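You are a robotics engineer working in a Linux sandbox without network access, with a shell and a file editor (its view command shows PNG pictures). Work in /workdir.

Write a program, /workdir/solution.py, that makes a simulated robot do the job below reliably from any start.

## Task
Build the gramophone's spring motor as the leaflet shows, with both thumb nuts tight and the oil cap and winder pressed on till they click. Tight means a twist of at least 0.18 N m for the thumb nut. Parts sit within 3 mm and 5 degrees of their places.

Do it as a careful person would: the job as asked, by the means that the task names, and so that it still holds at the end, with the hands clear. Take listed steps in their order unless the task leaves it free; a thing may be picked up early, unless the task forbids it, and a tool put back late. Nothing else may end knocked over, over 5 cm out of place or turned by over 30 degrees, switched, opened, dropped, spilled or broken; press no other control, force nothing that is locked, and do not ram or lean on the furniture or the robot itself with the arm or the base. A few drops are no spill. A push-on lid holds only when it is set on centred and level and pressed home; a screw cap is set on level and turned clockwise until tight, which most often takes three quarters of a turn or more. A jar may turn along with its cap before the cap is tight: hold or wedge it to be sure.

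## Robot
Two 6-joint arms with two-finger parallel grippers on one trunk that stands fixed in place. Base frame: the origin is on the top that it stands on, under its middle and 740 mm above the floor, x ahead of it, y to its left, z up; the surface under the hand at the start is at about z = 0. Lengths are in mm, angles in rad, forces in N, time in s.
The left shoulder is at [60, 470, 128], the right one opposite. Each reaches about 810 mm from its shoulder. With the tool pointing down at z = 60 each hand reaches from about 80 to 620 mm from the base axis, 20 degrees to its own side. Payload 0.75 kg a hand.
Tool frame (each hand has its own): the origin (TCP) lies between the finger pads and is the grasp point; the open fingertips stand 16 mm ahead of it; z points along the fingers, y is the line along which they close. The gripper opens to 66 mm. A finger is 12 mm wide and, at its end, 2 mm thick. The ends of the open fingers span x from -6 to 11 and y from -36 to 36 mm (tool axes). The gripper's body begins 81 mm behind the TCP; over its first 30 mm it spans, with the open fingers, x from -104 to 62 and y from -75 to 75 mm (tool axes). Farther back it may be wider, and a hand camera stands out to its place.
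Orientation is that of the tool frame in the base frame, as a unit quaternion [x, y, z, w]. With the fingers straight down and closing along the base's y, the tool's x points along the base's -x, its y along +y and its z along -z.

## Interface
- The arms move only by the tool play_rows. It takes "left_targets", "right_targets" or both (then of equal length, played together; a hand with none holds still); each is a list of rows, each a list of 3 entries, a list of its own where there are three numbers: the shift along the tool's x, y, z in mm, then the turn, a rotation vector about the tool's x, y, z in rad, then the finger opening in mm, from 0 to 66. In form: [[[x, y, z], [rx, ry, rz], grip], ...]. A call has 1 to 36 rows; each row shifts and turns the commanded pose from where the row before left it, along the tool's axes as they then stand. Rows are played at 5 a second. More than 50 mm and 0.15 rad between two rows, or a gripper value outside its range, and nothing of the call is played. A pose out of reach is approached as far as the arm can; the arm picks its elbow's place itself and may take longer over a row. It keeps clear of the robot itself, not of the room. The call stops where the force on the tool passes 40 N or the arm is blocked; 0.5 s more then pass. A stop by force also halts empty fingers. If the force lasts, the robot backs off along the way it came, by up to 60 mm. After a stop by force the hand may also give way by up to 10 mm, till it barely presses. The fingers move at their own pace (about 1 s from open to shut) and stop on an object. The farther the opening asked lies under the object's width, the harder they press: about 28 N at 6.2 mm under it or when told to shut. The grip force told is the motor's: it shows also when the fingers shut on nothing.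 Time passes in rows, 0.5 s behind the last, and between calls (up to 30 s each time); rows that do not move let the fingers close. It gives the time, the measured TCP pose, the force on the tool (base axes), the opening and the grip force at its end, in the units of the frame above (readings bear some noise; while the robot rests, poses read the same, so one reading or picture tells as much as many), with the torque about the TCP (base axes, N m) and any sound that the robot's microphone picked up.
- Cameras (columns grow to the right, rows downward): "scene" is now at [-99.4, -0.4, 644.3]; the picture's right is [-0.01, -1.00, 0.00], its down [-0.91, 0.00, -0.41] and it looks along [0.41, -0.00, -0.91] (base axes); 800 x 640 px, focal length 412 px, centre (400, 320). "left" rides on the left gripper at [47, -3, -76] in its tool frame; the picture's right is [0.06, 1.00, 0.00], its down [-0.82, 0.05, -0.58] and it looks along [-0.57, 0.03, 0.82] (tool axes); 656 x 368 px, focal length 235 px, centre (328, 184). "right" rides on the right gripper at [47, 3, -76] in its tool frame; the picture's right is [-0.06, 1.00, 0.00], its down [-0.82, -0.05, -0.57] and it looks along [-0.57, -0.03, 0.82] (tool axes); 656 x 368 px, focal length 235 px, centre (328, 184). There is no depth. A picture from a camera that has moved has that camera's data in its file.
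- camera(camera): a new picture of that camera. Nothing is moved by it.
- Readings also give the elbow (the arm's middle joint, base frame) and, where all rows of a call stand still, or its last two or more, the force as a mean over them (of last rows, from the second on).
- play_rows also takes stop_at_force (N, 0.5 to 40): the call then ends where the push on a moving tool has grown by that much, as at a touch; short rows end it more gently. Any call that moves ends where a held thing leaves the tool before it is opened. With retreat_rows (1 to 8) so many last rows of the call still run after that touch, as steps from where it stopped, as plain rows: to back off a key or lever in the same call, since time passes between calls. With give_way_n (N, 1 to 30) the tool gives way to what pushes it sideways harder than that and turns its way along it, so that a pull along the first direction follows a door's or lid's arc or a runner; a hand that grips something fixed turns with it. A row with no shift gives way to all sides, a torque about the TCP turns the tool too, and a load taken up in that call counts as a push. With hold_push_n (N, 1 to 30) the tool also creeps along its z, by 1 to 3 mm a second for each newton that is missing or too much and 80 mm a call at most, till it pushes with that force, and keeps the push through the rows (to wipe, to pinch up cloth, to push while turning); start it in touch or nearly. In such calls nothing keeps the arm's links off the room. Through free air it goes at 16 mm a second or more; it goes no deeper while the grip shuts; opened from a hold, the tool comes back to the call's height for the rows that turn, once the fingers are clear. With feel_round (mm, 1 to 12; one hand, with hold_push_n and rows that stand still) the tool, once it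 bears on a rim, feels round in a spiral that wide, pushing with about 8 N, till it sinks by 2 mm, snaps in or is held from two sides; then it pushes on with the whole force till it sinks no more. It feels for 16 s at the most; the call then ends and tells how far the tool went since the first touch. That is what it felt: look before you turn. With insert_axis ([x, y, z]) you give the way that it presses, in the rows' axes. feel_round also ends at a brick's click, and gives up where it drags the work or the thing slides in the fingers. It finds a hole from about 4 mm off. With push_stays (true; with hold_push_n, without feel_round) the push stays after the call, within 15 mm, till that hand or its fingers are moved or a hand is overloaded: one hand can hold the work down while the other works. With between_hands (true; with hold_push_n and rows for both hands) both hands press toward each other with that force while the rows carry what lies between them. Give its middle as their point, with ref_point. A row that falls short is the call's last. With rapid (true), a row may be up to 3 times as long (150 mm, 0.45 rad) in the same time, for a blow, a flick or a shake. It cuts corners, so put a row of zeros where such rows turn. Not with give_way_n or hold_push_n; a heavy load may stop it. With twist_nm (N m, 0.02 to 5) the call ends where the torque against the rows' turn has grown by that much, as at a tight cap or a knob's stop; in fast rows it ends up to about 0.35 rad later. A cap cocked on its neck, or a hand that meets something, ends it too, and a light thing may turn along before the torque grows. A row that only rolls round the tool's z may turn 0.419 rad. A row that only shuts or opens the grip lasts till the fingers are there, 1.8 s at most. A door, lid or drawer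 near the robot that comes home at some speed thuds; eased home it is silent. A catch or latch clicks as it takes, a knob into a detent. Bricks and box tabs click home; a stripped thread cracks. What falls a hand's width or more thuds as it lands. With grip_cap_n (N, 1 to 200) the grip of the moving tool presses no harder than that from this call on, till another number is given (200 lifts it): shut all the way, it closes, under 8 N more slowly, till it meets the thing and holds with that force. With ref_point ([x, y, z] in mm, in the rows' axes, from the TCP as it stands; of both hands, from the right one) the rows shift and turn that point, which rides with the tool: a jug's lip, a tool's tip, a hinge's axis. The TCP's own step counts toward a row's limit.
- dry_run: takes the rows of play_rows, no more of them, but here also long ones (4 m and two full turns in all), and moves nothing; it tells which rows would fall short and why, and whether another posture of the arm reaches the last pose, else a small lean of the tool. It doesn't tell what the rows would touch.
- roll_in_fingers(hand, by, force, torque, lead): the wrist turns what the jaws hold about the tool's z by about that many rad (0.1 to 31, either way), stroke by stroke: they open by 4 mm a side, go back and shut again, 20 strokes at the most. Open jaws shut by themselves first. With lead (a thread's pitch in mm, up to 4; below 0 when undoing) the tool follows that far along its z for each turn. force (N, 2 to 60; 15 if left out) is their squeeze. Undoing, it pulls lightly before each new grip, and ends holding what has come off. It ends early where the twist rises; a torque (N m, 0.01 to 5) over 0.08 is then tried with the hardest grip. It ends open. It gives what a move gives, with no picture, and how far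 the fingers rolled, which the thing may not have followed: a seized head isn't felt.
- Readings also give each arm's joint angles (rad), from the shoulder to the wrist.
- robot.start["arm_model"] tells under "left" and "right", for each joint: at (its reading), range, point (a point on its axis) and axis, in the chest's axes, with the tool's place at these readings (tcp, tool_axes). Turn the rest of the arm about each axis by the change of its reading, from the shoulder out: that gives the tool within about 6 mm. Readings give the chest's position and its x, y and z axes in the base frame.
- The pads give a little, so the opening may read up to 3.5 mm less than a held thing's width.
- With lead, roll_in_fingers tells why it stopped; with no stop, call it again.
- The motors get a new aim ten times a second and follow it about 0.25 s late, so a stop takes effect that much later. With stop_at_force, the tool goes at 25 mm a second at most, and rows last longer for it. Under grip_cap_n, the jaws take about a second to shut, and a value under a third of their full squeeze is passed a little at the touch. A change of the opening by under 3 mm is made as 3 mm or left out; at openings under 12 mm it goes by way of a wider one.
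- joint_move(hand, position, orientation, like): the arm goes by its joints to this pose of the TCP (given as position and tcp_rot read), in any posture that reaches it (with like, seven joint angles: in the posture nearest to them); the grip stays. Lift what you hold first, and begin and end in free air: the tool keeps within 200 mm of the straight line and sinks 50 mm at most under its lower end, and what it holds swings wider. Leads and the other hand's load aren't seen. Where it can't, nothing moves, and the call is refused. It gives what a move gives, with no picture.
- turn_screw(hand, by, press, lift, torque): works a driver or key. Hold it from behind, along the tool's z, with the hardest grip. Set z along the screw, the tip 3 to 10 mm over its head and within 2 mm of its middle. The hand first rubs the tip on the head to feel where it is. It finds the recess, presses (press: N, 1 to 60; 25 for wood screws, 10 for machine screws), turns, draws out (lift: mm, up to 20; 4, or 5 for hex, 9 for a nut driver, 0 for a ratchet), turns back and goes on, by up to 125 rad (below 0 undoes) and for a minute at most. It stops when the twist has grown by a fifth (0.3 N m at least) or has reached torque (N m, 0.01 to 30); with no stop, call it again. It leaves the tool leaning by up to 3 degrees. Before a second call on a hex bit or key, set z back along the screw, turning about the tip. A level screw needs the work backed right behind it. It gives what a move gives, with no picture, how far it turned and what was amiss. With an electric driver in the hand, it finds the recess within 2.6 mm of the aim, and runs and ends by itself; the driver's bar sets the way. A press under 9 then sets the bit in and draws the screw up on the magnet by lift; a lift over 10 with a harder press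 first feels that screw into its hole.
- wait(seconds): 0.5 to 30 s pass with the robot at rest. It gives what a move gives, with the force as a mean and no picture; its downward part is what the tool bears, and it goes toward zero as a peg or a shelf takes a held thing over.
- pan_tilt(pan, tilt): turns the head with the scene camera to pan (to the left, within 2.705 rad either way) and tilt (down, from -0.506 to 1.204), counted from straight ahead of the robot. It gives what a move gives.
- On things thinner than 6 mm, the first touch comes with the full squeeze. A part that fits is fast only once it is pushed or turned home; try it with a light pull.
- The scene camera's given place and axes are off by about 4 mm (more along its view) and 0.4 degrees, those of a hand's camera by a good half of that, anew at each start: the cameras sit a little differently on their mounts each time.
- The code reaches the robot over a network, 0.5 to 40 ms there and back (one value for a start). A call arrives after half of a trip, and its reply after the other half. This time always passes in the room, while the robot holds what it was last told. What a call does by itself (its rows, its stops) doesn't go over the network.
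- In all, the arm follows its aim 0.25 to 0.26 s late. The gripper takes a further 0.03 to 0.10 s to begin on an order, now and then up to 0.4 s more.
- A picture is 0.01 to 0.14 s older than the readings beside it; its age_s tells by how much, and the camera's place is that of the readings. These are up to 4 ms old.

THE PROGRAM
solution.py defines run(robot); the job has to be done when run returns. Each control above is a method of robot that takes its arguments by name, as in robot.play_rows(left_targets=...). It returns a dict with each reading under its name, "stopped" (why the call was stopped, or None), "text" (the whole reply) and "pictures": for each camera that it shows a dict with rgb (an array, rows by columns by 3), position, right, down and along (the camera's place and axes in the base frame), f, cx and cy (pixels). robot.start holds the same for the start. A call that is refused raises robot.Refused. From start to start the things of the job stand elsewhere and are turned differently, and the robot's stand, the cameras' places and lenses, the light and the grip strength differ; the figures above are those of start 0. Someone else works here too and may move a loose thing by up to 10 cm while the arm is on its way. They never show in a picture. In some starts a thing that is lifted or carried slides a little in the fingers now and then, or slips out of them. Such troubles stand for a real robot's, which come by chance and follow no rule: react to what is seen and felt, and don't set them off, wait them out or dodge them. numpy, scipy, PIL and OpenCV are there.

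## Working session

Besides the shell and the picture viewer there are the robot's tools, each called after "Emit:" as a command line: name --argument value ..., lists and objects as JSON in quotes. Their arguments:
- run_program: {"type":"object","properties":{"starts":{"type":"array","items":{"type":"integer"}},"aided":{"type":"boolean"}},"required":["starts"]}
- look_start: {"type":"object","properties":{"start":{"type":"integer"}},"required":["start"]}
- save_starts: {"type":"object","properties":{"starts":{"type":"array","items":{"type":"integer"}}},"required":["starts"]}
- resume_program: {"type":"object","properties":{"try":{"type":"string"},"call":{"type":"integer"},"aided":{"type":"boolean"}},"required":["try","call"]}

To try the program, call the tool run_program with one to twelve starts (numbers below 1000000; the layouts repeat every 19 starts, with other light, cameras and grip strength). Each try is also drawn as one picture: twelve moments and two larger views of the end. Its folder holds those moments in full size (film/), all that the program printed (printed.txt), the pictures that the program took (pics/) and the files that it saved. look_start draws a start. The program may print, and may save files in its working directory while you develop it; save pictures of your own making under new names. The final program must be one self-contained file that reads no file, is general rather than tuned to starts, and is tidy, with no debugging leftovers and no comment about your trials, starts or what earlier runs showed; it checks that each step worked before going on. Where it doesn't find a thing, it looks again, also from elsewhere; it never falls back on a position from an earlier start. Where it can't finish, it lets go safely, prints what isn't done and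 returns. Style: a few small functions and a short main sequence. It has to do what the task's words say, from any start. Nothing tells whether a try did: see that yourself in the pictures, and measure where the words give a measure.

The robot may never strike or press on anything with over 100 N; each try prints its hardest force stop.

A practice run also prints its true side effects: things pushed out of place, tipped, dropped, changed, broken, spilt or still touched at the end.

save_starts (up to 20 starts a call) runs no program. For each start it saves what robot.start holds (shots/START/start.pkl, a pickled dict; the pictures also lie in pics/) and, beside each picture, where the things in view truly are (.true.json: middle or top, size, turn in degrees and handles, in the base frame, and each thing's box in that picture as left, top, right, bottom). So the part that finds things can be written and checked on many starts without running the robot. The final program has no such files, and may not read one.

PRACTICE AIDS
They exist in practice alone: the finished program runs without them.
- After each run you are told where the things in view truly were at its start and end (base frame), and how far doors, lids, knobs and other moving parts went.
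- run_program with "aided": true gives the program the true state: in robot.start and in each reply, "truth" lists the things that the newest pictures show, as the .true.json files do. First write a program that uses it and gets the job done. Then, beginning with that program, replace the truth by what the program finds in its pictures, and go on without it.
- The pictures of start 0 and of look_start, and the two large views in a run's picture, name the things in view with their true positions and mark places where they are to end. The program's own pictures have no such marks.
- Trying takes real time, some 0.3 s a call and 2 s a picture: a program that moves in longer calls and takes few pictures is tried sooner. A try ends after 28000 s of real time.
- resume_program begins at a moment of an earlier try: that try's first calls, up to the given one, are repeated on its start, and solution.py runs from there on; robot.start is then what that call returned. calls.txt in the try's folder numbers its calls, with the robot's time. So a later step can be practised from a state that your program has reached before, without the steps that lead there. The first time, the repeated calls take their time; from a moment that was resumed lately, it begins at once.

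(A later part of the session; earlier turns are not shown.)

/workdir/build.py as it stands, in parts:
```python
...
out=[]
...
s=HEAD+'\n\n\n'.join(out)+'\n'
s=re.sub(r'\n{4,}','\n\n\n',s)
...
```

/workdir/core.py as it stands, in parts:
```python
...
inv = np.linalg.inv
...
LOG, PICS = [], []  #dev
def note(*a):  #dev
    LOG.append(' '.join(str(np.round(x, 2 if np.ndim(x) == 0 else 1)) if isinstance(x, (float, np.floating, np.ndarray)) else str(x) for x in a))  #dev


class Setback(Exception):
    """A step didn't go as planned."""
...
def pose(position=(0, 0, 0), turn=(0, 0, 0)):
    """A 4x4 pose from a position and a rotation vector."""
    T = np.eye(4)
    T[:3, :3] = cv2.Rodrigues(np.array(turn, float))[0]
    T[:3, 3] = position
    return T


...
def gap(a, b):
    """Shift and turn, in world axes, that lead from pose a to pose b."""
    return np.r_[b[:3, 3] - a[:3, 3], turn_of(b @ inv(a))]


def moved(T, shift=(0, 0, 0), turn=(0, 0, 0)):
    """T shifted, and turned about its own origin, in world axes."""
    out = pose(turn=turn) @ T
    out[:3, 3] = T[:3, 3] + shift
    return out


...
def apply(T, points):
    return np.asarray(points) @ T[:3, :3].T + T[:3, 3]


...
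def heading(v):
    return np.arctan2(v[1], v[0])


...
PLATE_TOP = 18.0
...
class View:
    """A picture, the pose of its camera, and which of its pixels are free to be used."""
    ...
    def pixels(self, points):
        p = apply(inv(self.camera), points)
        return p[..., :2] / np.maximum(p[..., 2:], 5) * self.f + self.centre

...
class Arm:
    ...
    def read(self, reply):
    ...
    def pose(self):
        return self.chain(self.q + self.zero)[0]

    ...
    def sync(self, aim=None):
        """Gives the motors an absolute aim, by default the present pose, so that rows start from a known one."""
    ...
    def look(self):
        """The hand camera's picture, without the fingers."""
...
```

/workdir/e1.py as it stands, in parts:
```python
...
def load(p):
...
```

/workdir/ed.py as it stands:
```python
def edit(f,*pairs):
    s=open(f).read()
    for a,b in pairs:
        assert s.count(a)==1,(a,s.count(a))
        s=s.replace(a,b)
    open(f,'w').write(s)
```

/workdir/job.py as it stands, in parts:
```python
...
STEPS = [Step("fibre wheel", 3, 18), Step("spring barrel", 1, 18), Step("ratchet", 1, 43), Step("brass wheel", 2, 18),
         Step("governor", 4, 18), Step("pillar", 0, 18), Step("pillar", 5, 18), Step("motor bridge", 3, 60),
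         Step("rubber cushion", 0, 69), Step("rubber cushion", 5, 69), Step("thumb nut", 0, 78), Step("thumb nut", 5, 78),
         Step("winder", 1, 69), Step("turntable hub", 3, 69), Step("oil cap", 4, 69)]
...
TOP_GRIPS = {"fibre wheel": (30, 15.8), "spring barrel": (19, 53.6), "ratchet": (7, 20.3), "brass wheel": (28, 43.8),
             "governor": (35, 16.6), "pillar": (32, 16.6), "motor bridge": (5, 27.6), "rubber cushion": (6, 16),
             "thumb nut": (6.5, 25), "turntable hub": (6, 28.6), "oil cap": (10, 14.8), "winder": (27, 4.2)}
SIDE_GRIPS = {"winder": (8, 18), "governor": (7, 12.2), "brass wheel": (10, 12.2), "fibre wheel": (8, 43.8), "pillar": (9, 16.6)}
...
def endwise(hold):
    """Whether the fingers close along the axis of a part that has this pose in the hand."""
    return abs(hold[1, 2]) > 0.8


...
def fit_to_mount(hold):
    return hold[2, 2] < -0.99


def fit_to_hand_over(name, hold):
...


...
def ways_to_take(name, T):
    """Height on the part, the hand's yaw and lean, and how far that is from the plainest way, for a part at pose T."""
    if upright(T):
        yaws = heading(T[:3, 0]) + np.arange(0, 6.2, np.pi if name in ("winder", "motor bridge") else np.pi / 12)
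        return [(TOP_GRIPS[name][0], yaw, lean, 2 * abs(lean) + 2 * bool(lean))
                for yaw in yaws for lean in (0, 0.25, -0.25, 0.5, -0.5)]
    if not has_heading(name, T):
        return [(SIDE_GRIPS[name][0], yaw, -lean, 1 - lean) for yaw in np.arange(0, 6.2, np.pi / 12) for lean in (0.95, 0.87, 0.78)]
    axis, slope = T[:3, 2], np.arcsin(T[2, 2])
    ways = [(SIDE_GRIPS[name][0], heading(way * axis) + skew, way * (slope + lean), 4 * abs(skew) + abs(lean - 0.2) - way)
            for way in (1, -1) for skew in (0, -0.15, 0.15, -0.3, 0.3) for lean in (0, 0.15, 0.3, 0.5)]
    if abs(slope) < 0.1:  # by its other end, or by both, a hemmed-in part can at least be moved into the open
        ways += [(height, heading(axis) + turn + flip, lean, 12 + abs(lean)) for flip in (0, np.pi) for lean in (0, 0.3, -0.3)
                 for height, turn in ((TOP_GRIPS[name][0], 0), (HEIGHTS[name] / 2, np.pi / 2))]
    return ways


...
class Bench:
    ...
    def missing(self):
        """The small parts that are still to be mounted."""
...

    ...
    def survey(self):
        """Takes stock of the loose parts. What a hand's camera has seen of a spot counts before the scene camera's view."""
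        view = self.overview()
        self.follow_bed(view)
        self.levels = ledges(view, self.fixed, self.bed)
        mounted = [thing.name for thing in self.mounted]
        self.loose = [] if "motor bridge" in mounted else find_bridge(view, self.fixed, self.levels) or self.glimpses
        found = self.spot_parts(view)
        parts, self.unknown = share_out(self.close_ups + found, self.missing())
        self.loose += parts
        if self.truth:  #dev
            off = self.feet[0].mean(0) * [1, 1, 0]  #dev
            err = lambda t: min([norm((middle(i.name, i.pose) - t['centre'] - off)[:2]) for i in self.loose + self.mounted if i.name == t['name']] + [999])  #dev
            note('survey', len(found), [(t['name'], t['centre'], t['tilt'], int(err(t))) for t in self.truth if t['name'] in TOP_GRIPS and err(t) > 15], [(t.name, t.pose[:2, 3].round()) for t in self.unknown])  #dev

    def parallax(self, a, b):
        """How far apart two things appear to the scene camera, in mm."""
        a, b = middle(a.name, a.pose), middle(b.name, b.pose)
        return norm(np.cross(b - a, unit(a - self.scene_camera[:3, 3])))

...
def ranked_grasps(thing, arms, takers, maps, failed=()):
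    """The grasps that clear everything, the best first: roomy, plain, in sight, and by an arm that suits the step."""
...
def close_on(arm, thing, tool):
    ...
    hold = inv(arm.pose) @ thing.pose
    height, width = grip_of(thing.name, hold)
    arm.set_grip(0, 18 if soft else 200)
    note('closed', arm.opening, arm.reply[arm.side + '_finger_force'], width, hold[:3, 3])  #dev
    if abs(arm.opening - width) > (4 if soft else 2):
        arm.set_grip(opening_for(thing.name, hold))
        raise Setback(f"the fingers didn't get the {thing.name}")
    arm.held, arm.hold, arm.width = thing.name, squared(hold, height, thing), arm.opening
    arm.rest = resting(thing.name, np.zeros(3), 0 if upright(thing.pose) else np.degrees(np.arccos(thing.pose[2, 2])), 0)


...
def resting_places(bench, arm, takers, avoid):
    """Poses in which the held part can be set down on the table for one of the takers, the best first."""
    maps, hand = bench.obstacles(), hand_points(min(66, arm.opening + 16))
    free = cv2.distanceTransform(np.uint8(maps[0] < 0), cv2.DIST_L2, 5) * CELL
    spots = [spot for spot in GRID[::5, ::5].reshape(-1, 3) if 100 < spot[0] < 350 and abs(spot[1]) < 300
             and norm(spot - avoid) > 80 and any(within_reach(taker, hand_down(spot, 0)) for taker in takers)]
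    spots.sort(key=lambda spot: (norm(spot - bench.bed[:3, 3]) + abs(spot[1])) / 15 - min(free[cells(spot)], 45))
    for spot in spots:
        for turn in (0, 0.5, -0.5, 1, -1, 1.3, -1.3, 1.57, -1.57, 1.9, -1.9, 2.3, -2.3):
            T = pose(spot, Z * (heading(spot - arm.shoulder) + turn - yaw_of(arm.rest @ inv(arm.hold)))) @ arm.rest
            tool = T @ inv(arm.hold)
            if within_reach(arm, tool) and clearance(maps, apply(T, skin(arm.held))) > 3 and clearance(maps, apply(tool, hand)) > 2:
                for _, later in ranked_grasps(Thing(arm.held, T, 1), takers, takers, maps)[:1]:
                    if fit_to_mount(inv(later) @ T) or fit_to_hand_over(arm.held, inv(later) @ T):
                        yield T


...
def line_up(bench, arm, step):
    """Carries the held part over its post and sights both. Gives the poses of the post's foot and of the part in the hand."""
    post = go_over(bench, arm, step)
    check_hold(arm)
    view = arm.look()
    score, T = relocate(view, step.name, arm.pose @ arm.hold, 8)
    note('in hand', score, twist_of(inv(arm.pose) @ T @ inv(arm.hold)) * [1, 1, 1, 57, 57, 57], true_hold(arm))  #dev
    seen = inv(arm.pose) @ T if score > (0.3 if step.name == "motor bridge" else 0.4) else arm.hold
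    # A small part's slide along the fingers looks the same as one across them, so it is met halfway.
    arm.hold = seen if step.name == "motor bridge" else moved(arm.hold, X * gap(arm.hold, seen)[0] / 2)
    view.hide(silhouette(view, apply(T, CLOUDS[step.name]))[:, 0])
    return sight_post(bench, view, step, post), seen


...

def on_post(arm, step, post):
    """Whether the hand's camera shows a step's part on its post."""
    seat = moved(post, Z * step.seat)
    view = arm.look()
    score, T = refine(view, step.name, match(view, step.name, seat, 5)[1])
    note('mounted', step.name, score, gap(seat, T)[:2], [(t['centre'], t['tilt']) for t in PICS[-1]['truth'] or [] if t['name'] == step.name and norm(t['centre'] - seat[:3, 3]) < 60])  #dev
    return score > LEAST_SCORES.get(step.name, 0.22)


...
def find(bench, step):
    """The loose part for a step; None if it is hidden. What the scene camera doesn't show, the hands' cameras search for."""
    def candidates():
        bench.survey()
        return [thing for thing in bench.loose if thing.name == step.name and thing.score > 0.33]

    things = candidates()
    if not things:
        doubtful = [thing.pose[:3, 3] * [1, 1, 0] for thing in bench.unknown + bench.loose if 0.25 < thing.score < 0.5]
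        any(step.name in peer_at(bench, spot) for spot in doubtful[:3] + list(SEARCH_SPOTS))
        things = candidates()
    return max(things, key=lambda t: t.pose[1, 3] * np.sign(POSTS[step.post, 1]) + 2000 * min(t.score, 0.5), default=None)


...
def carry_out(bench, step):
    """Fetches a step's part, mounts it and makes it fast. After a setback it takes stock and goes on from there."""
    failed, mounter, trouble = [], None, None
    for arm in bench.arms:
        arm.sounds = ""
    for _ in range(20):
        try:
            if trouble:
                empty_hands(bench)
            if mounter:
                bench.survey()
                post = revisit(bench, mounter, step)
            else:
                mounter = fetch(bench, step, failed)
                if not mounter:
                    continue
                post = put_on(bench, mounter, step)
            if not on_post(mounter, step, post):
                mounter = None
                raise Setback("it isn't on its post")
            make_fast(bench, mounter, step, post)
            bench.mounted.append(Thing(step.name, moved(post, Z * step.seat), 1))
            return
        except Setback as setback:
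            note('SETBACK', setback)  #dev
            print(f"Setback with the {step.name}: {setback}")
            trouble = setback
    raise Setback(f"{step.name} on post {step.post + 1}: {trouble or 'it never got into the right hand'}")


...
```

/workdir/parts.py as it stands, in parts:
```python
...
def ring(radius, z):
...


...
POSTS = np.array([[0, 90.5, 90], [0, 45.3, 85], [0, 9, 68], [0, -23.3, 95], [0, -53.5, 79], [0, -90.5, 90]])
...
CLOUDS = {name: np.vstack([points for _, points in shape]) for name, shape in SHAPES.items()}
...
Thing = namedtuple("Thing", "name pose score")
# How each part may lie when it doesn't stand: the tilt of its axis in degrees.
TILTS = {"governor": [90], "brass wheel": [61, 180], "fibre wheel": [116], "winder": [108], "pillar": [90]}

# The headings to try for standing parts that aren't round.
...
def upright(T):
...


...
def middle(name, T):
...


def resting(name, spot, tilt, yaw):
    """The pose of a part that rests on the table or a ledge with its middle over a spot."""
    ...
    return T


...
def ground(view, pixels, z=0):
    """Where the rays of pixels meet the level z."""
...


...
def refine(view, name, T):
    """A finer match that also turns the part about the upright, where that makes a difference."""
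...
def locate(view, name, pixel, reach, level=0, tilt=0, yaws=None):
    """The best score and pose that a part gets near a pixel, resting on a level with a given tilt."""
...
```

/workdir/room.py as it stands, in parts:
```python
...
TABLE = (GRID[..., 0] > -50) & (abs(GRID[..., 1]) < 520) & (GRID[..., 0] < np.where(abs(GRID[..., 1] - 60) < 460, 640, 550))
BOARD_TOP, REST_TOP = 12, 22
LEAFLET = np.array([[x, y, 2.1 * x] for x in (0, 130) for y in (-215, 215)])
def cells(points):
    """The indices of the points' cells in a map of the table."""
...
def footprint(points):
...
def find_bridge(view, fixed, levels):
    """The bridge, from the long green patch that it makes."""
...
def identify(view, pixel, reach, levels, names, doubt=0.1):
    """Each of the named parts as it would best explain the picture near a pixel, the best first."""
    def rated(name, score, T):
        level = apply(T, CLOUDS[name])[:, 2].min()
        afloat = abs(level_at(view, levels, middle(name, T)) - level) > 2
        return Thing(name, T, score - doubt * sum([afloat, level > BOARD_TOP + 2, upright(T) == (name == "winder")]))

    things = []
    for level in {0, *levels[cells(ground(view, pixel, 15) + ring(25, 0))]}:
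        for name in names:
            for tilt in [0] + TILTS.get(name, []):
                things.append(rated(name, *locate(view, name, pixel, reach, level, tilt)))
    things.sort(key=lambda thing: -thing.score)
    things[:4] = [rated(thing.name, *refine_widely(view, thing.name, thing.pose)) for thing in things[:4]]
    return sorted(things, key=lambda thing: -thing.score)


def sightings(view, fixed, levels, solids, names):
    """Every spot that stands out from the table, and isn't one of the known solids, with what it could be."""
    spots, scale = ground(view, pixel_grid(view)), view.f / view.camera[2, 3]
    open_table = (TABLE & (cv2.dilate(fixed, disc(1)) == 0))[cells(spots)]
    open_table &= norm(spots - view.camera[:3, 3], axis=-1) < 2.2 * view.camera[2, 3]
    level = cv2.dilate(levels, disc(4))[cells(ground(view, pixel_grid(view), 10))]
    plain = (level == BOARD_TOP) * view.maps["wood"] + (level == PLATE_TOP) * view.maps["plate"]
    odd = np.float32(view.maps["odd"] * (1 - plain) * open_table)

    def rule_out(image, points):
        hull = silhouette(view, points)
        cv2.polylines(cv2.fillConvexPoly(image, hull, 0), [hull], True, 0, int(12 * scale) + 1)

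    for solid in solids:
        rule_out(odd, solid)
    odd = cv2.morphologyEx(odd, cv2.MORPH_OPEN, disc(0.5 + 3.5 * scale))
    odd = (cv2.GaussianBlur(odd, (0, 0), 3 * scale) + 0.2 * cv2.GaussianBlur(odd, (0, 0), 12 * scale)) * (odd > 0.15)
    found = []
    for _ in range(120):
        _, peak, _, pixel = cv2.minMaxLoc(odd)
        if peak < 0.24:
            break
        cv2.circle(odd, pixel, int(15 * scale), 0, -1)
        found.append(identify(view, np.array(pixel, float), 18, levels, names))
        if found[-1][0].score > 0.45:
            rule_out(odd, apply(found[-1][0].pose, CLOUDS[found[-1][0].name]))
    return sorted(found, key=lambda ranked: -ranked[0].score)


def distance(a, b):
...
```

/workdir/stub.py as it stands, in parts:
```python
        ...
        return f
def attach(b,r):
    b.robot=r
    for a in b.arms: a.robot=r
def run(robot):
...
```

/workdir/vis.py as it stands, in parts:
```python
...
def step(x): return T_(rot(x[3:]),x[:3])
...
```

View /workdir/w/m.png

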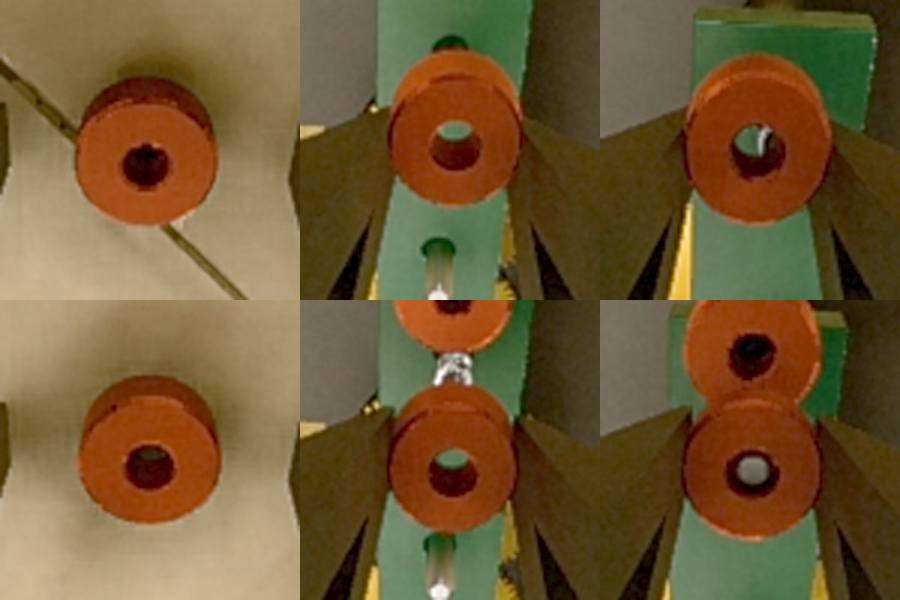

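```bash
cd /workdir && mkdir -p bak/c9b && cp core.py parts.py calib.py room.py job.py bak/c9b/ && cat a22.py && python3 - <<'E'
from ed import edit
edit('parts.py',
('''TILTS = {"governor": [90], "brass wheel": [61, 180], "fibre wheel": [116], "winder": [108], "pillar": [90]}
''','''TILTS = {"governor": [90], "brass wheel": [61, 180], "fibre wheel": [116], "winder": [108], "pillar": [90],
         "ratchet": [90], "rubber cushion": [90], "thumb nut": [90], "oil cap": [90]}
'''))
edit('room.py',
('BOARD_TOP, REST_TOP = 12, 22','BOARD_TOP, REST_TOP, BRIDGE_TOP = 12, 22, 69'),
('''    for level in {0, *levels[cells(ground(view, pixel, 15) + ring(25, 0))]}:
        for name in names:
''','''    for level in 0, BOARD_TOP, PLATE_TOP, BRIDGE_TOP:
        near = levels[cells(ground(view, pixel, max(level, 15)) + ring(25, 0))]
        for name in names if level in (0, *near) else ():
'''),
('(level == PLATE_TOP) * view.maps["plate"]','(level >= PLATE_TOP) * view.maps["plate"]'))
edit('job.py',
('''    ways = [(SIDE_GRIPS[name][0], heading(way * axis) + skew, way * (slope + lean), 4 * abs(skew) + abs(lean - 0.2) - way)
            for way in (1, -1) for skew in (0, -0.15, 0.15, -0.3, 0.3) for lean in (0, 0.15, 0.3, 0.5)]
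''','''    # A tall part is taken from its foot's side, to leave room for the other hand; a squat one from its top's, to be tipped up.
    (height, _), side = (SIDE_GRIPS[name], 1) if name in SIDE_GRIPS else (TOP_GRIPS[name], -1)
    ways = [(height, heading(way * axis) + skew, way * (slope + side * lean), 4 * abs(skew) + abs(lean - 0.2) - way)
            for way in (1, -1) for skew in (0, -0.15, 0.15, -0.3, 0.3) for lean in (0, 0.15, 0.3, 0.5)]
'''),
('''        mounted = [thing.name for thing in self.mounted]
        self.loose = [] if "motor bridge" in mounted else find_bridge(view, self.fixed, self.levels) or self.glimpses
''','''        bridges = [thing for thing in self.mounted if thing.name == "motor bridge"]
        for bridge in bridges:
            self.levels[footprint(apply(bridge.pose, CLOUDS[bridge.name]))] = BRIDGE_TOP
        self.loose = [] if bridges else find_bridge(view, self.fixed, self.levels) or self.glimpses
'''),
('''    def parallax(self, a, b):
''','''    def search_bridge(self, view, name):
        """Takes note of a part that has missed its post, if a close picture shows it lying on the bridge."""
        spots = [spot for spot in apply(self.bed, np.linspace([0, -100, 75], [0, 100, 75], 11))
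                 if self.levels[cells(spot)] == BRIDGE_TOP]
        found = [Thing(name, T, score) for spot in spots for tilt in [0] + TILTS.get(name, [])
                 for score, T in [locate(view, name, view.pixels(spot), 14, BRIDGE_TOP, tilt)]]
        taken = [thing for thing in self.mounted if thing.pose[2, 3] > BRIDGE_TOP - 2]
        found = [thing for thing in found if all(distance(thing, other) > 12 for other in taken)]
        for stray in sorted(found, key=lambda thing: -thing.score)[:1]:
            note('stray', stray.name, stray.score, stray.pose[:3, 3], stray.pose[2, 2])  #dev
            if stray.score > 0.48:
                pixel = view.pixels(middle(name, stray.pose))
                self.close_ups.insert(0, identify(view, pixel, 8, self.levels, sorted(set(self.missing())), doubt=0.02))

    def parallax(self, a, b):
'''),
('''    arm.rest = resting(thing.name, np.zeros(3), 0 if upright(thing.pose) else np.degrees(np.arccos(thing.pose[2, 2])), 0)
''','''    arm.rest = resting(thing.name, np.zeros(3), tilt_to_set_down(thing, arm.hold), 0)


def tilt_to_set_down(thing, hold):
    """The tilt in degrees at which a part was found; for a squat one on its side, one from which it falls on its foot."""
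    if upright(thing.pose):
        return 0
    if thing.name in SIDE_GRIPS or endwise(hold):
        return np.degrees(np.arccos(thing.pose[2, 2]))
    return np.degrees(np.arccos(-hold[2, 2])) - 40
'''),
('''                for _, later in ranked_grasps(Thing(arm.held, T, 1), takers, takers, maps)[:1]:
                    if fit_to_mount(inv(later) @ T) or fit_to_hand_over(arm.held, inv(later) @ T):
''','''                settled = T if arm.held in SIDE_GRIPS or upright(T) else pose(spot)
                for _, later in ranked_grasps(Thing(arm.held, settled, 1), takers, takers, maps)[:1]:
                    if fit_to_mount(inv(later) @ settled) or fit_to_hand_over(arm.held, inv(later) @ settled):
'''),
('''    # A small part's slide along''','''    if step.name == "rubber cushion" and (score < 0.43 or not -3 < gap(arm.hold, seen)[0] < 2.4):
        raise Setback("it has shifted in the fingers")
    # A small part's slide along'''),
('''def on_post(arm, step, post):
    """Whether the hand's camera shows a step's part on its post."""
    seat = moved(post, Z * step.seat)
    view = arm.look()
''','''def on_post(view, step, post):
    """Whether a close picture shows a step's part on its post."""
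    seat = moved(post, Z * step.seat)
'''),
('''            if not on_post(mounter, step, post):
                mounter = None
''','''            view = mounter.look()
            if not on_post(view, step, post):
                bench.search_bridge(view, step.name)
                mounter = None
'''),
('''    return max(things, key=lambda t: t.pose[1, 3] * np.sign(POSTS[step.post, 1]) + 2000 * min(t.score, 0.5), default=None)
''','''    return max(things, key=preference, default=None)
'''),
('''    things = candidates()
    if not things:
''','''    def preference(thing):
        """First one that lies in the way on the bridge, then one that is seen clearly, then one on the post's side."""
        return thing.pose[2, 3] > BRIDGE_TOP - 2, thing.pose[1, 3] * np.sign(POSTS[step.post, 1]) + 2000 * min(thing.score, 0.5)

    things = candidates()
    if not things:
'''))
edit('stub.py',("attach(b,r)\n    else","attach(b,r)\n        for a in b.arms: a.read(robot.start);a.sync()\n    else"))
E
python3 -c "import job"; nproc
```

```text
from data import *
from room import *
import time,types
NAMES=SMALL_PARTS+['pillar','rubber cushion','thumb nut']
def job(a):
    s,v,ts=a;t0=time.time()
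    v.maps=evidence(v);arms=[types.SimpleNamespace(shoulder=np.array([60,y,128.]),sign=np.sign(y)) for y in(470,-470)]
    sc,bed=find_bed(v);sl,leaf=find_leaflet(v);fixed=fixtures(robot_feet(arms),leaf);lv=ledges(v,fixed,bed)
    n,lab,st,_=cv2.connectedComponentsWithStats(np.uint8(v.maps['plate']>.5))
    arm=np.isin(lab,[i for i in range(1,n) if st[i,1]<100 and 0<1 and st[i,4]>1500]);v.maps['odd']*=1-cv2.dilate(np.uint8(arm),disc(4))
    B=find_bridge(v,fixed,lv)
    F=sightings(v,fixed,lv,robot_feet(arms)+bed_solids(bed)+[apply(b.pose,CLOUDS[b.name]) for b in B],list(dict.fromkeys(NAMES)))
    I,extra=share_out(F,NAMES);I+=B
    im=v.rgb[...,::-1].copy();out=[f'MISS leaflet {sl:.2f}']*int(sl<.2);errs=[];low=[]
    off=np.median([min(((middle(i.name,i.pose)-t['centre'])[:2] for i in I),key=norm) for t in ts],0)
    for t in ts:
        c=[i for i in I if i.name==t['name']];d=[norm((middle(i.name,i.pose)-t['centre'])[:2]-off) for i in c]
        if not c or min(d)>12: out.append(f"MISS {t['name']} {t['centre'][:2]} {np.round(d)} {[round(i.score,2) for i in c]}");continue
        i=c[np.argmin(d)];errs.append(min(d));low.append((round(i.score,2),i.name[:7]))
        if t['name']=='motor bridge':
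            e=np.degrees(wrap(heading(i.pose[:,0])-np.radians(t['yaw'])))
            out+=[f"br {e:.0f}"]*int(abs(e)<178)
        if upright(i.pose)!=(t['tilt']<5): out.append(f"TILT {t['name']}")
        if abs(middle(i.name,i.pose)[2]-t['centre'][2])>4: out.append(f"LEVEL {t['name']}")
    for i in I+extra: cv2.polylines(im,[silhouette(v,apply(i.pose,CLOUDS[i.name]))],True,(255,0,0) if any(i is k for k in I) else (0,0,255))
    for r in F: cv2.circle(im,tuple(np.int32(v.pixels(middle(r[0].name,r[0].pose)))),2,(255,0,255),-1)
    top=from_above(v,im).astype('u1');top[(fixed>0)&(cv2.erode(fixed,disc(1))==0)]=(0,0,255);top[(lv>0)&(cv2.erode(lv,disc(1))==0)]=(0,255,0)
    return f"{s} n{len(F)} e{max(errs+[0]):.0f} {min(low+[(9,)])} {' '.join(out)} {[(e.name[:4],round(e.score,2),*e.pose[:2,3].astype(int).tolist()) for e in extra][:3]} {time.time()-t0:.0f}s",top[::-1,::-1][40:-20,30:-30]
from multiprocessing import Pool
cv2.setNumThreads(1)
O=Pool(2).map(job,list(scene_views(eval(sys.argv[1]))))
for o in O:
  if any(k in o[0] for k in('MISS','LEVEL','TILT','br ','[(')): print(o[0].replace('np.float64','').replace('np.float32',''))
tile([cv2.resize(o[1],None,fx=1.35,fy=1.35) for o in O][:6],3)

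print([int(o[0].split()[1][1:]) for o in O],O[0][0][-4:])
2
```

```bash
cd /workdir && (time python3 a22.py 'range(19)') > w/new.txt 2>&1; cp parts.py w/parts_new.py; sed -i 's/^         "ratchet": \[90\], "rubber cushion": \[90\], "thumb nut": \[90\], "oil cap": \[90\]}/}/' parts.py; (time python3 a22.py 'range(19)') > w/old.txt 2>&1; cp w/parts_new.py parts.py; cut -c1-200 w/old.txt; echo; cut -c1-200 w/new.txt
```

```text
0 n42 e6 ((0.42), 'turntab')  [('wind', (0.36), 140, 90)] 16s
1 n66 e4 ((0.4), 'oil cap')  [('oil ', (0.36), 530, -290)] 24s
2 n66 e4 ((0.43), 'turntab')  [('oil ', (0.41), 539, 258), ('oil ', (0.38), 652, 299)] 22s
4 n44 e3 ((0.38), 'pillar')  [('ratc', (0.37), 497, -157)] 14s
8 n35 e5 ((0.49), 'governo')  [('pill', (0.37), 550, 215)] 10s
10 n39 e3 ((0.41), 'turntab')  [('pill', (0.38), 517, -226)] 12s
11 n43 e9 ((0.5), 'turntab')  [('pill', (0.37), 472, -148), ('pill', (0.37), 558, 244)] 13s
13 n29 e11 ((0.45), 'oil cap') TILT brass wheel LEVEL brass wheel [] 8s
14 n49 e2 ((0.45), 'turntab')  [('pill', (0.37), 298, -299)] 18s
15 n36 e3 ((0.42), 'oil cap') MISS brass wheel [304.0, 329.0] [13.] [(0.72)] [] 11s
16 n47 e4 ((0.47), 'turntab')  [('rubb', (0.42), 650, -180), ('oil ', (0.37), 632, -195)] 13s
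18 n37 e9 ((0.5), 'pillar') LEVEL governor [('pill', (0.42), 582, -265)] 11s
[42, 66, 66, 41, 44, 46, 26, 64, 35, 34, 39, 43, 73, 29, 49, 36, 47, 70, 37]  16s

real	2m23.306s
user	4m35.222s
sys	0m0.843s

0 n44 e6 ((0.42), 'turntab') TILT ratchet [('wind', (0.36), 140, 90)] 21s
1 n66 e4 ((0.4), 'oil cap')  [('oil ', (0.36), 530, -290)] 30s
2 n66 e4 ((0.43), 'turntab') TILT ratchet [('oil ', (0.41), 539, 258), ('oil ', (0.38), 652, 299)] 31s
4 n44 e3 ((0.38), 'pillar') TILT ratchet [('ratc', (0.37), 497, -157)] 19s
5 n47 e4 ((0.28), 'oil cap') TILT ratchet [] 19s
7 n66 e5 ((0.39), 'turntab') TILT ratchet [] 28s
8 n36 e5 ((0.49), 'governo') TILT ratchet [('pill', (0.37), 550, 215)] 13s
10 n39 e3 ((0.41), 'turntab')  [('pill', (0.38), 517, -226)] 17s
11 n44 e9 ((0.5), 'turntab') TILT ratchet [('pill', (0.37), 472, -148), ('pill', (0.37), 558, 244)] 18s
12 n73 e7 ((0.39), 'turntab') TILT ratchet [] 32s
13 n29 e11 ((0.45), 'oil cap') TILT brass wheel LEVEL brass wheel [] 11s
14 n49 e2 ((0.45), 'turntab')  [('pill', (0.37), 298, -299)] 23s
15 n37 e3 ((0.42), 'oil cap') MISS brass wheel [304.0, 329.0] [13.] [(0.72)] TILT ratchet [] 15s
16 n47 e4 ((0.47), 'turntab') TILT ratchet [('rubb', (0.42), 650, -180), ('oil ', (0.37), 632, -195)] 18s
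18 n37 e9 ((0.5), 'pillar') LEVEL governor [('pill', (0.42), 582, -265)] 15s
[44, 66, 66, 41, 44, 47, 26, 66, 36, 34, 39, 44, 73, 29, 49, 37, 47, 70, 37]  21s

real	3m15.315s
user	6m11.060s
sys	0m1.157s
```

```bash
cd /workdir && sed -i 's/^         "ratchet": \[90\], "rubber cushion"/         "rubber cushion"/' parts.py && cat logs.py e1.py && cat > g7.py <<'E'
import pickle,glob,sys,re
from job import *
np.set_printoptions(precision=2, suppress=True, linewidth=200)
cv2.setNumThreads(1)
def job(run):
    P=pickle.load(open(run+'/log.pkl','rb'))['pics'];L=open(run+'/log.txt').read().split('\n');out=[];step=None
    def view_of(k):
        p=P[k];v=View(dict(rgb=p['rgb'],f=235.3,cx=328,cy=184),p['camera']);v.free=p['free'].copy();return v
    states={int(f.split('state')[1].split('_')[0]):f for f in glob.glob(run+'/state*')};n=-1
    for i,l in enumerate(L):
        if l.startswith('====='): n+=1
        if l.startswith('inspect') and l.split(' [')[0][8:] in ('rubber cushion','thumb nut','oil cap'):
            name=l.split(' [')[0][8:];k=int(L[i-1].split('#')[1]);v=view_of(k)
            j=max(j for j in range(i) if L[j].startswith('reach'));pos=np.array(L[j].split('[')[1].split(']')[0].split(),float)
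            px=v.pixels(pos+5*Z);s=[refine(v,name,locate(v,name,px,16,0,t)[1])[0] for t in (0,90)]
            out.append(('I',name[:3],round(float(s[0]),2),round(float(s[1]),2)))
        if l.startswith('mounted') and 7<=n<14 and n+1 in states:
            b=pickle.load(open(states[n+1],'rb'));v=view_of(int(L[i-1].split('#')[1]))
            br=b.mounted[7];b.levels=b.levels.copy();b.levels[footprint(apply(br.pose,CLOUDS[br.name]))]=BRIDGE_TOP
            LOG.clear();b.search_bridge(v,STEPS[n+1].name)
            out.append(('S',STEPS[n+1].name[:3]+str(n+1),LOG[0].split(STEPS[n+1].name)[1] if LOG else None))
    return run,out
from multiprocessing import Pool
R=Pool(2).map(job,sorted(glob.glob('runs/038_*')+glob.glob('runs/035_*')[:6]))
for nm in ('rub','thu','oil'): print(nm,sorted((round(o[2]-o[3],2),o[2]) for r,O in R for o in O if o[0]=='I' and o[1]==nm)[:8])
for k in sorted({o[1] for r,O in R for o in O if o[0]=='S'}): print(k,sorted([o[2] for r,O in R for o in O if o[1]==k and o[2]])[::-1][:3])
E
time python3 g7.py
```

```text
import sys,re,glob,pickle
from job import *
np.set_printoptions(precision=2,suppress=True,linewidth=200)
num=lambda s:[float(x) for x in re.findall(r'-?\d+\.?\d*(?:e-?\d+)?',s)]
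def view_of(p):
    v=View(dict(rgb=p['rgb'],f=235.3,cx=328,cy=184),p['camera']);v.free=p['free'].copy();return v
def walk(*pats):
    "yields run, line, picture before it, name reached for, step index, frame offset, bed, lines, index"
    for run in sorted(sum((glob.glob(f'runs/{p}*') for p in pats),[])):
        L=[re.sub(' +',' ',l) for l in open(run+'/log.txt').read().split('\n')]
        P=pickle.load(open(run+'/log.pkl','rb'))['pics'];p=name=bed=None;k=-1;off=0
        for i,l in enumerate(L):
            if l.startswith(' #'): p=P[int(l[2:])];p['i']=int(l[2:])
            if l.startswith('====='): k+=1
            if l.startswith('calib'): v=num(l.split('[')[2]);off=np.array([v[0]-200,v[1]-round(v[1]/50)*50,0]);bed=pose([v[0],v[1],0],Z*v[5]/57)
            if l.startswith('reach'): name=re.match(r'reach (.*?) (left|right)',l)[1]
            yield run[5:],l,p,name,k,off,bed,L,i
import json,sys
from job import *
from show import tile
def load(p):
    j=json.load(open(p+'.json'));j['rgb']=cv2.imread(p+'.png')[...,::-1].copy();return View(j,camera_pose(j))
if __name__=='__main__':
    ims=[]
    for p in sys.argv[1:]:
        v=load(p);top=from_above(v,v.rgb[...,::-1]).astype('u1').copy()
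        for x in range(0,760,100): cv2.line(top,(0,int((x+150)/3)),(20,int((x+150)/3)),(0,0,255),1)
        top[TABLE&~(cv2.erode(np.uint8(TABLE),disc(1))>0)]=(255,0,0)
        ims.append(cv2.resize(top[::-1,::-1],None,fx=1.5,fy=1.5))
    tile(ims,2)
rub [(0.26, 0.92), (0.37, 0.95), (0.38, 0.94), (0.4, 0.92), (0.4, 0.96), (0.41, 0.94), (0.41, 0.97), (0.42, 0.93)]
thu [(0.21, 0.75), (0.22, 0.86), (0.24, 0.84), (0.25, 0.9), (0.26, 0.89), (0.26, 0.89), (0.27, 0.88), (0.27, 0.9)]
oil [(0.21, 0.53), (0.25, 0.56), (0.26, 0.61), (0.26, 0.62), (0.28, 0.57), (0.28, 0.58), (0.28, 0.62), (0.31, 0.63)]
oil14 [' 0.28 [198.7 -93.1  77. ] 0.0', ' 0.28 [192.6  99.6  77. ] 0.0', ' 0.26 [208.2 103.   77. ] 0.0']
rub8 [' 0.37 [200.6  85.   78.8] 0.0', ' 0.35 [191.5 133.6  78.8] 0.0', ' 0.34 [204.3  85.1  78.8] 0.0']
rub9 [' 0.32 [208.9  -5.8  78.8] 0.0', ' 0.31 [201.2 -78.3  69. ] 1.0', ' 0.31 [200.7 -80.4  69. ] 1.0']
thu10 [' 0.3 [207.4  46.3  81.7] 0.0', ' 0.3 [202.8 -21.2  81.7] 0.0', ' 0.29 [203.1  33.9  81.7] 0.0']
thu11 [' 0.34 [184.   62.6  81.7] 0.0', ' 0.33 [189.1 122.5  81.7] 0.0', ' 0.33 [178.5  62.3  81.7] 0.0']
tur13 [' 0.25 [202.5  18.7  69. ] 1.0', ' 0.24 [201.4 -78.2  69. ] 1.0', ' 0.21 [205.6   9.6  69. ] 1.0']
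win12 [' 0.48 [213.   96.4  83.1] -0.31', ' 0.46 [209.9 190.9  83.1] -0.31', ' 0.46 [205.  145.1  83.1] -0.31']
real	0m53.925s
user	1m33.515s
sys	0m3.095s
```

```bash
cd /workdir && sed -i 's/if stray.score > 0.48:/if stray.score > 0.52:/' job.py && cp stub.py solution.py && echo 10 > upto.txt
```

```text
(no output)
```

Emit:
run_program --starts '[164]' --aided true

```text
start 164: the program ran to its end; ended at 529 s after 533 calls; force stops 0; side effects: none; picture: runs/043_start164/film.png
truly, at the start (base frame, mm): fibre wheel middle [484.0, 301.0, 19.0], turned 157.0 degrees; spring barrel middle [93.0, 254.0, 13.0], turned -56.0 degrees; brass wheel middle [9.0, 250.0, 20.0], turned -20.0 degrees; ratchet middle [155.0, 329.0, 8.0], turned -138.0 degrees; governor middle [198.0, 428.0, 20.0], turned 38.0 degrees; motor bridge middle [287.0, -231.0, 27.0], turned -92.0 degrees; pillar middle [153.0, -301.0, 21.0], turned 100.0 degrees; rubber cushion middle [422.0, -291.0, 5.0], turned 156.0 degrees; pillar middle [81.0, -5.0, 21.0], turned -23.0 degrees; rubber cushion middle [390.0, 48.0, 5.0], turned 51.0 degrees; turntable hub middle [127.0, -161.0, 9.0], turned -4.0 degrees; thumb nut middle [313.0, 155.0, 7.0], turned 7.0 degrees; thumb nut middle [296.0, -63.0, 7.0], turned 76.0 degrees; oil cap middle [182.0, -140.0, 9.0], turned -54.0 degrees; winder middle [54.0, -247.0, 9.0], turned 123.0 degrees; leaflet middle [534.0, -1.0, 133.0], turned -95.0 degrees
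truly, at the end (base frame, mm): fibre wheel middle [200.0, 27.0, 37.0], turned 7.0 degrees; spring barrel middle [200.0, 95.0, 31.0], turned -74.0 degrees; brass wheel middle [200.0, 59.0, 38.0], turned -5.0 degrees; governor middle [201.0, 0.0, 38.0], turned -24.0 degrees; motor bridge middle [200.0, 50.0, 65.0], turned -90.0 degrees; pillar middle [200.0, -40.0, 39.0], turned 130.0 degrees; rubber cushion middle [200.0, -40.0, 74.0], turned -22.0 degrees; pillar middle [200.0, 140.0, 39.0], turned -22.0 degrees; rubber cushion middle [200.0, 140.0, 74.0], turned 111.0 degrees; turntable hub middle [127.0, -161.0, 9.0], turned -4.0 degrees; thumb nut middle [313.0, 155.0, 7.0], turned 7.0 degrees; thumb nut middle [296.0, -63.0, 7.0], turned 76.0 degrees; oil cap middle [182.0, -140.0, 9.0], turned -54.0 degrees; winder middle [54.0, -247.0, 9.0], turned 123.0 degrees; wheel board middle [280.0, 295.0, 13.0], turned -90.0 degrees; bridge rest middle [287.0, -231.0, 11.0], turned -92.0 degrees
```

```bash
cd /workdir && ls && cat upto.txt && cat resume.txt 2>/dev/null; cat stub.py; wc -l core.py parts.py calib.py room.py job.py final_v4.py; ls runs | tail -30
```

```text
__pycache__
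a1.py
a10.py
a11.py
a12.py
a13.py
a14.py
a15.py
a16.py
a17.py
a18.py
a19.py
a2.py
a20.py
a21.py
a22.py
a23.py
a24.py
a25.py
a26.py
a27.py
a28.py
a3.py
a4.py
a5.py
a6.py
a7.py
a8.py
a9.py
b1.py
b2.py
b3.py
b4.py
b5.py
b6.py
bak
build.py
c1.py
c2.py
c3.py
c4.py
c5.py
c6.py
c7.py
c8.py
calib.py
core.py
d1.py
d2.py
d3.py
d4.py
d5.py
data.py
dev.py
e1.py
e2.py
e3.py
e4.py
e5.py
e6.py
e7.py
ed.py
exp10.py
f1.py
f2.py
final_v1.py
final_v2.py
final_v3.py
final_v4.py
g1.py
g2.py
g3.py
g4.py
g5.py
g6.py
g7.py
job.py
kin.py
lg.sh
lint.py
logs.py
mont.py
parts.py
pics
pv.py
pw.py
rep.py
resume.txt
room.py
runs
shots
show.py
solution.py
start0
stub.py
upto.txt
vis.py
w
10
runs/038_start142/state3_362.pkl
import sys,os,pickle,time,traceback; sys.path.insert(0,'/workdir')
from job import *
np.set_printoptions(precision=1, suppress=True, linewidth=200)
class Proxy:
    def __init__(s,r,n=0): s.r,s.n,s.start,s.Refused=r,n,r.start,r.Refused
    def __getattr__(s,k):
        def f(**a):
            s.n+=1;return getattr(s.r,k)(**a)
        return f
def attach(b,r):
    b.robot=r
    for a in b.arms: a.robot=r
def run(robot):
    r=Proxy(robot)
    if robot.start['t']>1:
        path=open('/workdir/resume.txt').read().strip();b=pickle.load(open('/workdir/'+path,'rb'));r.n=int(path.split('_')[-1][:-4]);attach(b,r)
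        for a in b.arms: a.read(robot.start);a.sync()
    else: b=Bench(r)
    try:
        if b.bed is None: prepare(b)
        for step in STEPS[len(b.mounted):int(open("/workdir/upto.txt").read())]:
            attach(b,None)
            for a in b.arms: a.reply=None
            pickle.dump(b,open(f'state{len(b.mounted)}_{r.n}.pkl','wb'));attach(b,r)
            note('=====',step.name,step.post,r.n);carry_out(b,step)
        for a in b.arms: b.park(a)
    except Exception: print(traceback.format_exc()[-250:]);note(traceback.format_exc())
    finally:
        pickle.dump(dict(pics=PICS),open('log.pkl','wb'));open('log.txt','w').write('\n'.join(LOG))
   471 core.py
   260 parts.py
    57 calib.py
   196 room.py
   938 job.py
  1841 final_v4.py
  3763 total
038_start150
038_start151
038_start2
039_start142
040_start142
041_start152
041_start153
041_start154
041_start155
041_start156
041_start157
041_start158
041_start159
041_start160
041_start161
041_start162
041_start163
042_start164
042_start165
042_start166
042_start167
042_start168
042_start169
042_start170
042_start171
042_start172
042_start173
042_start174
042_start175
043_start164
```

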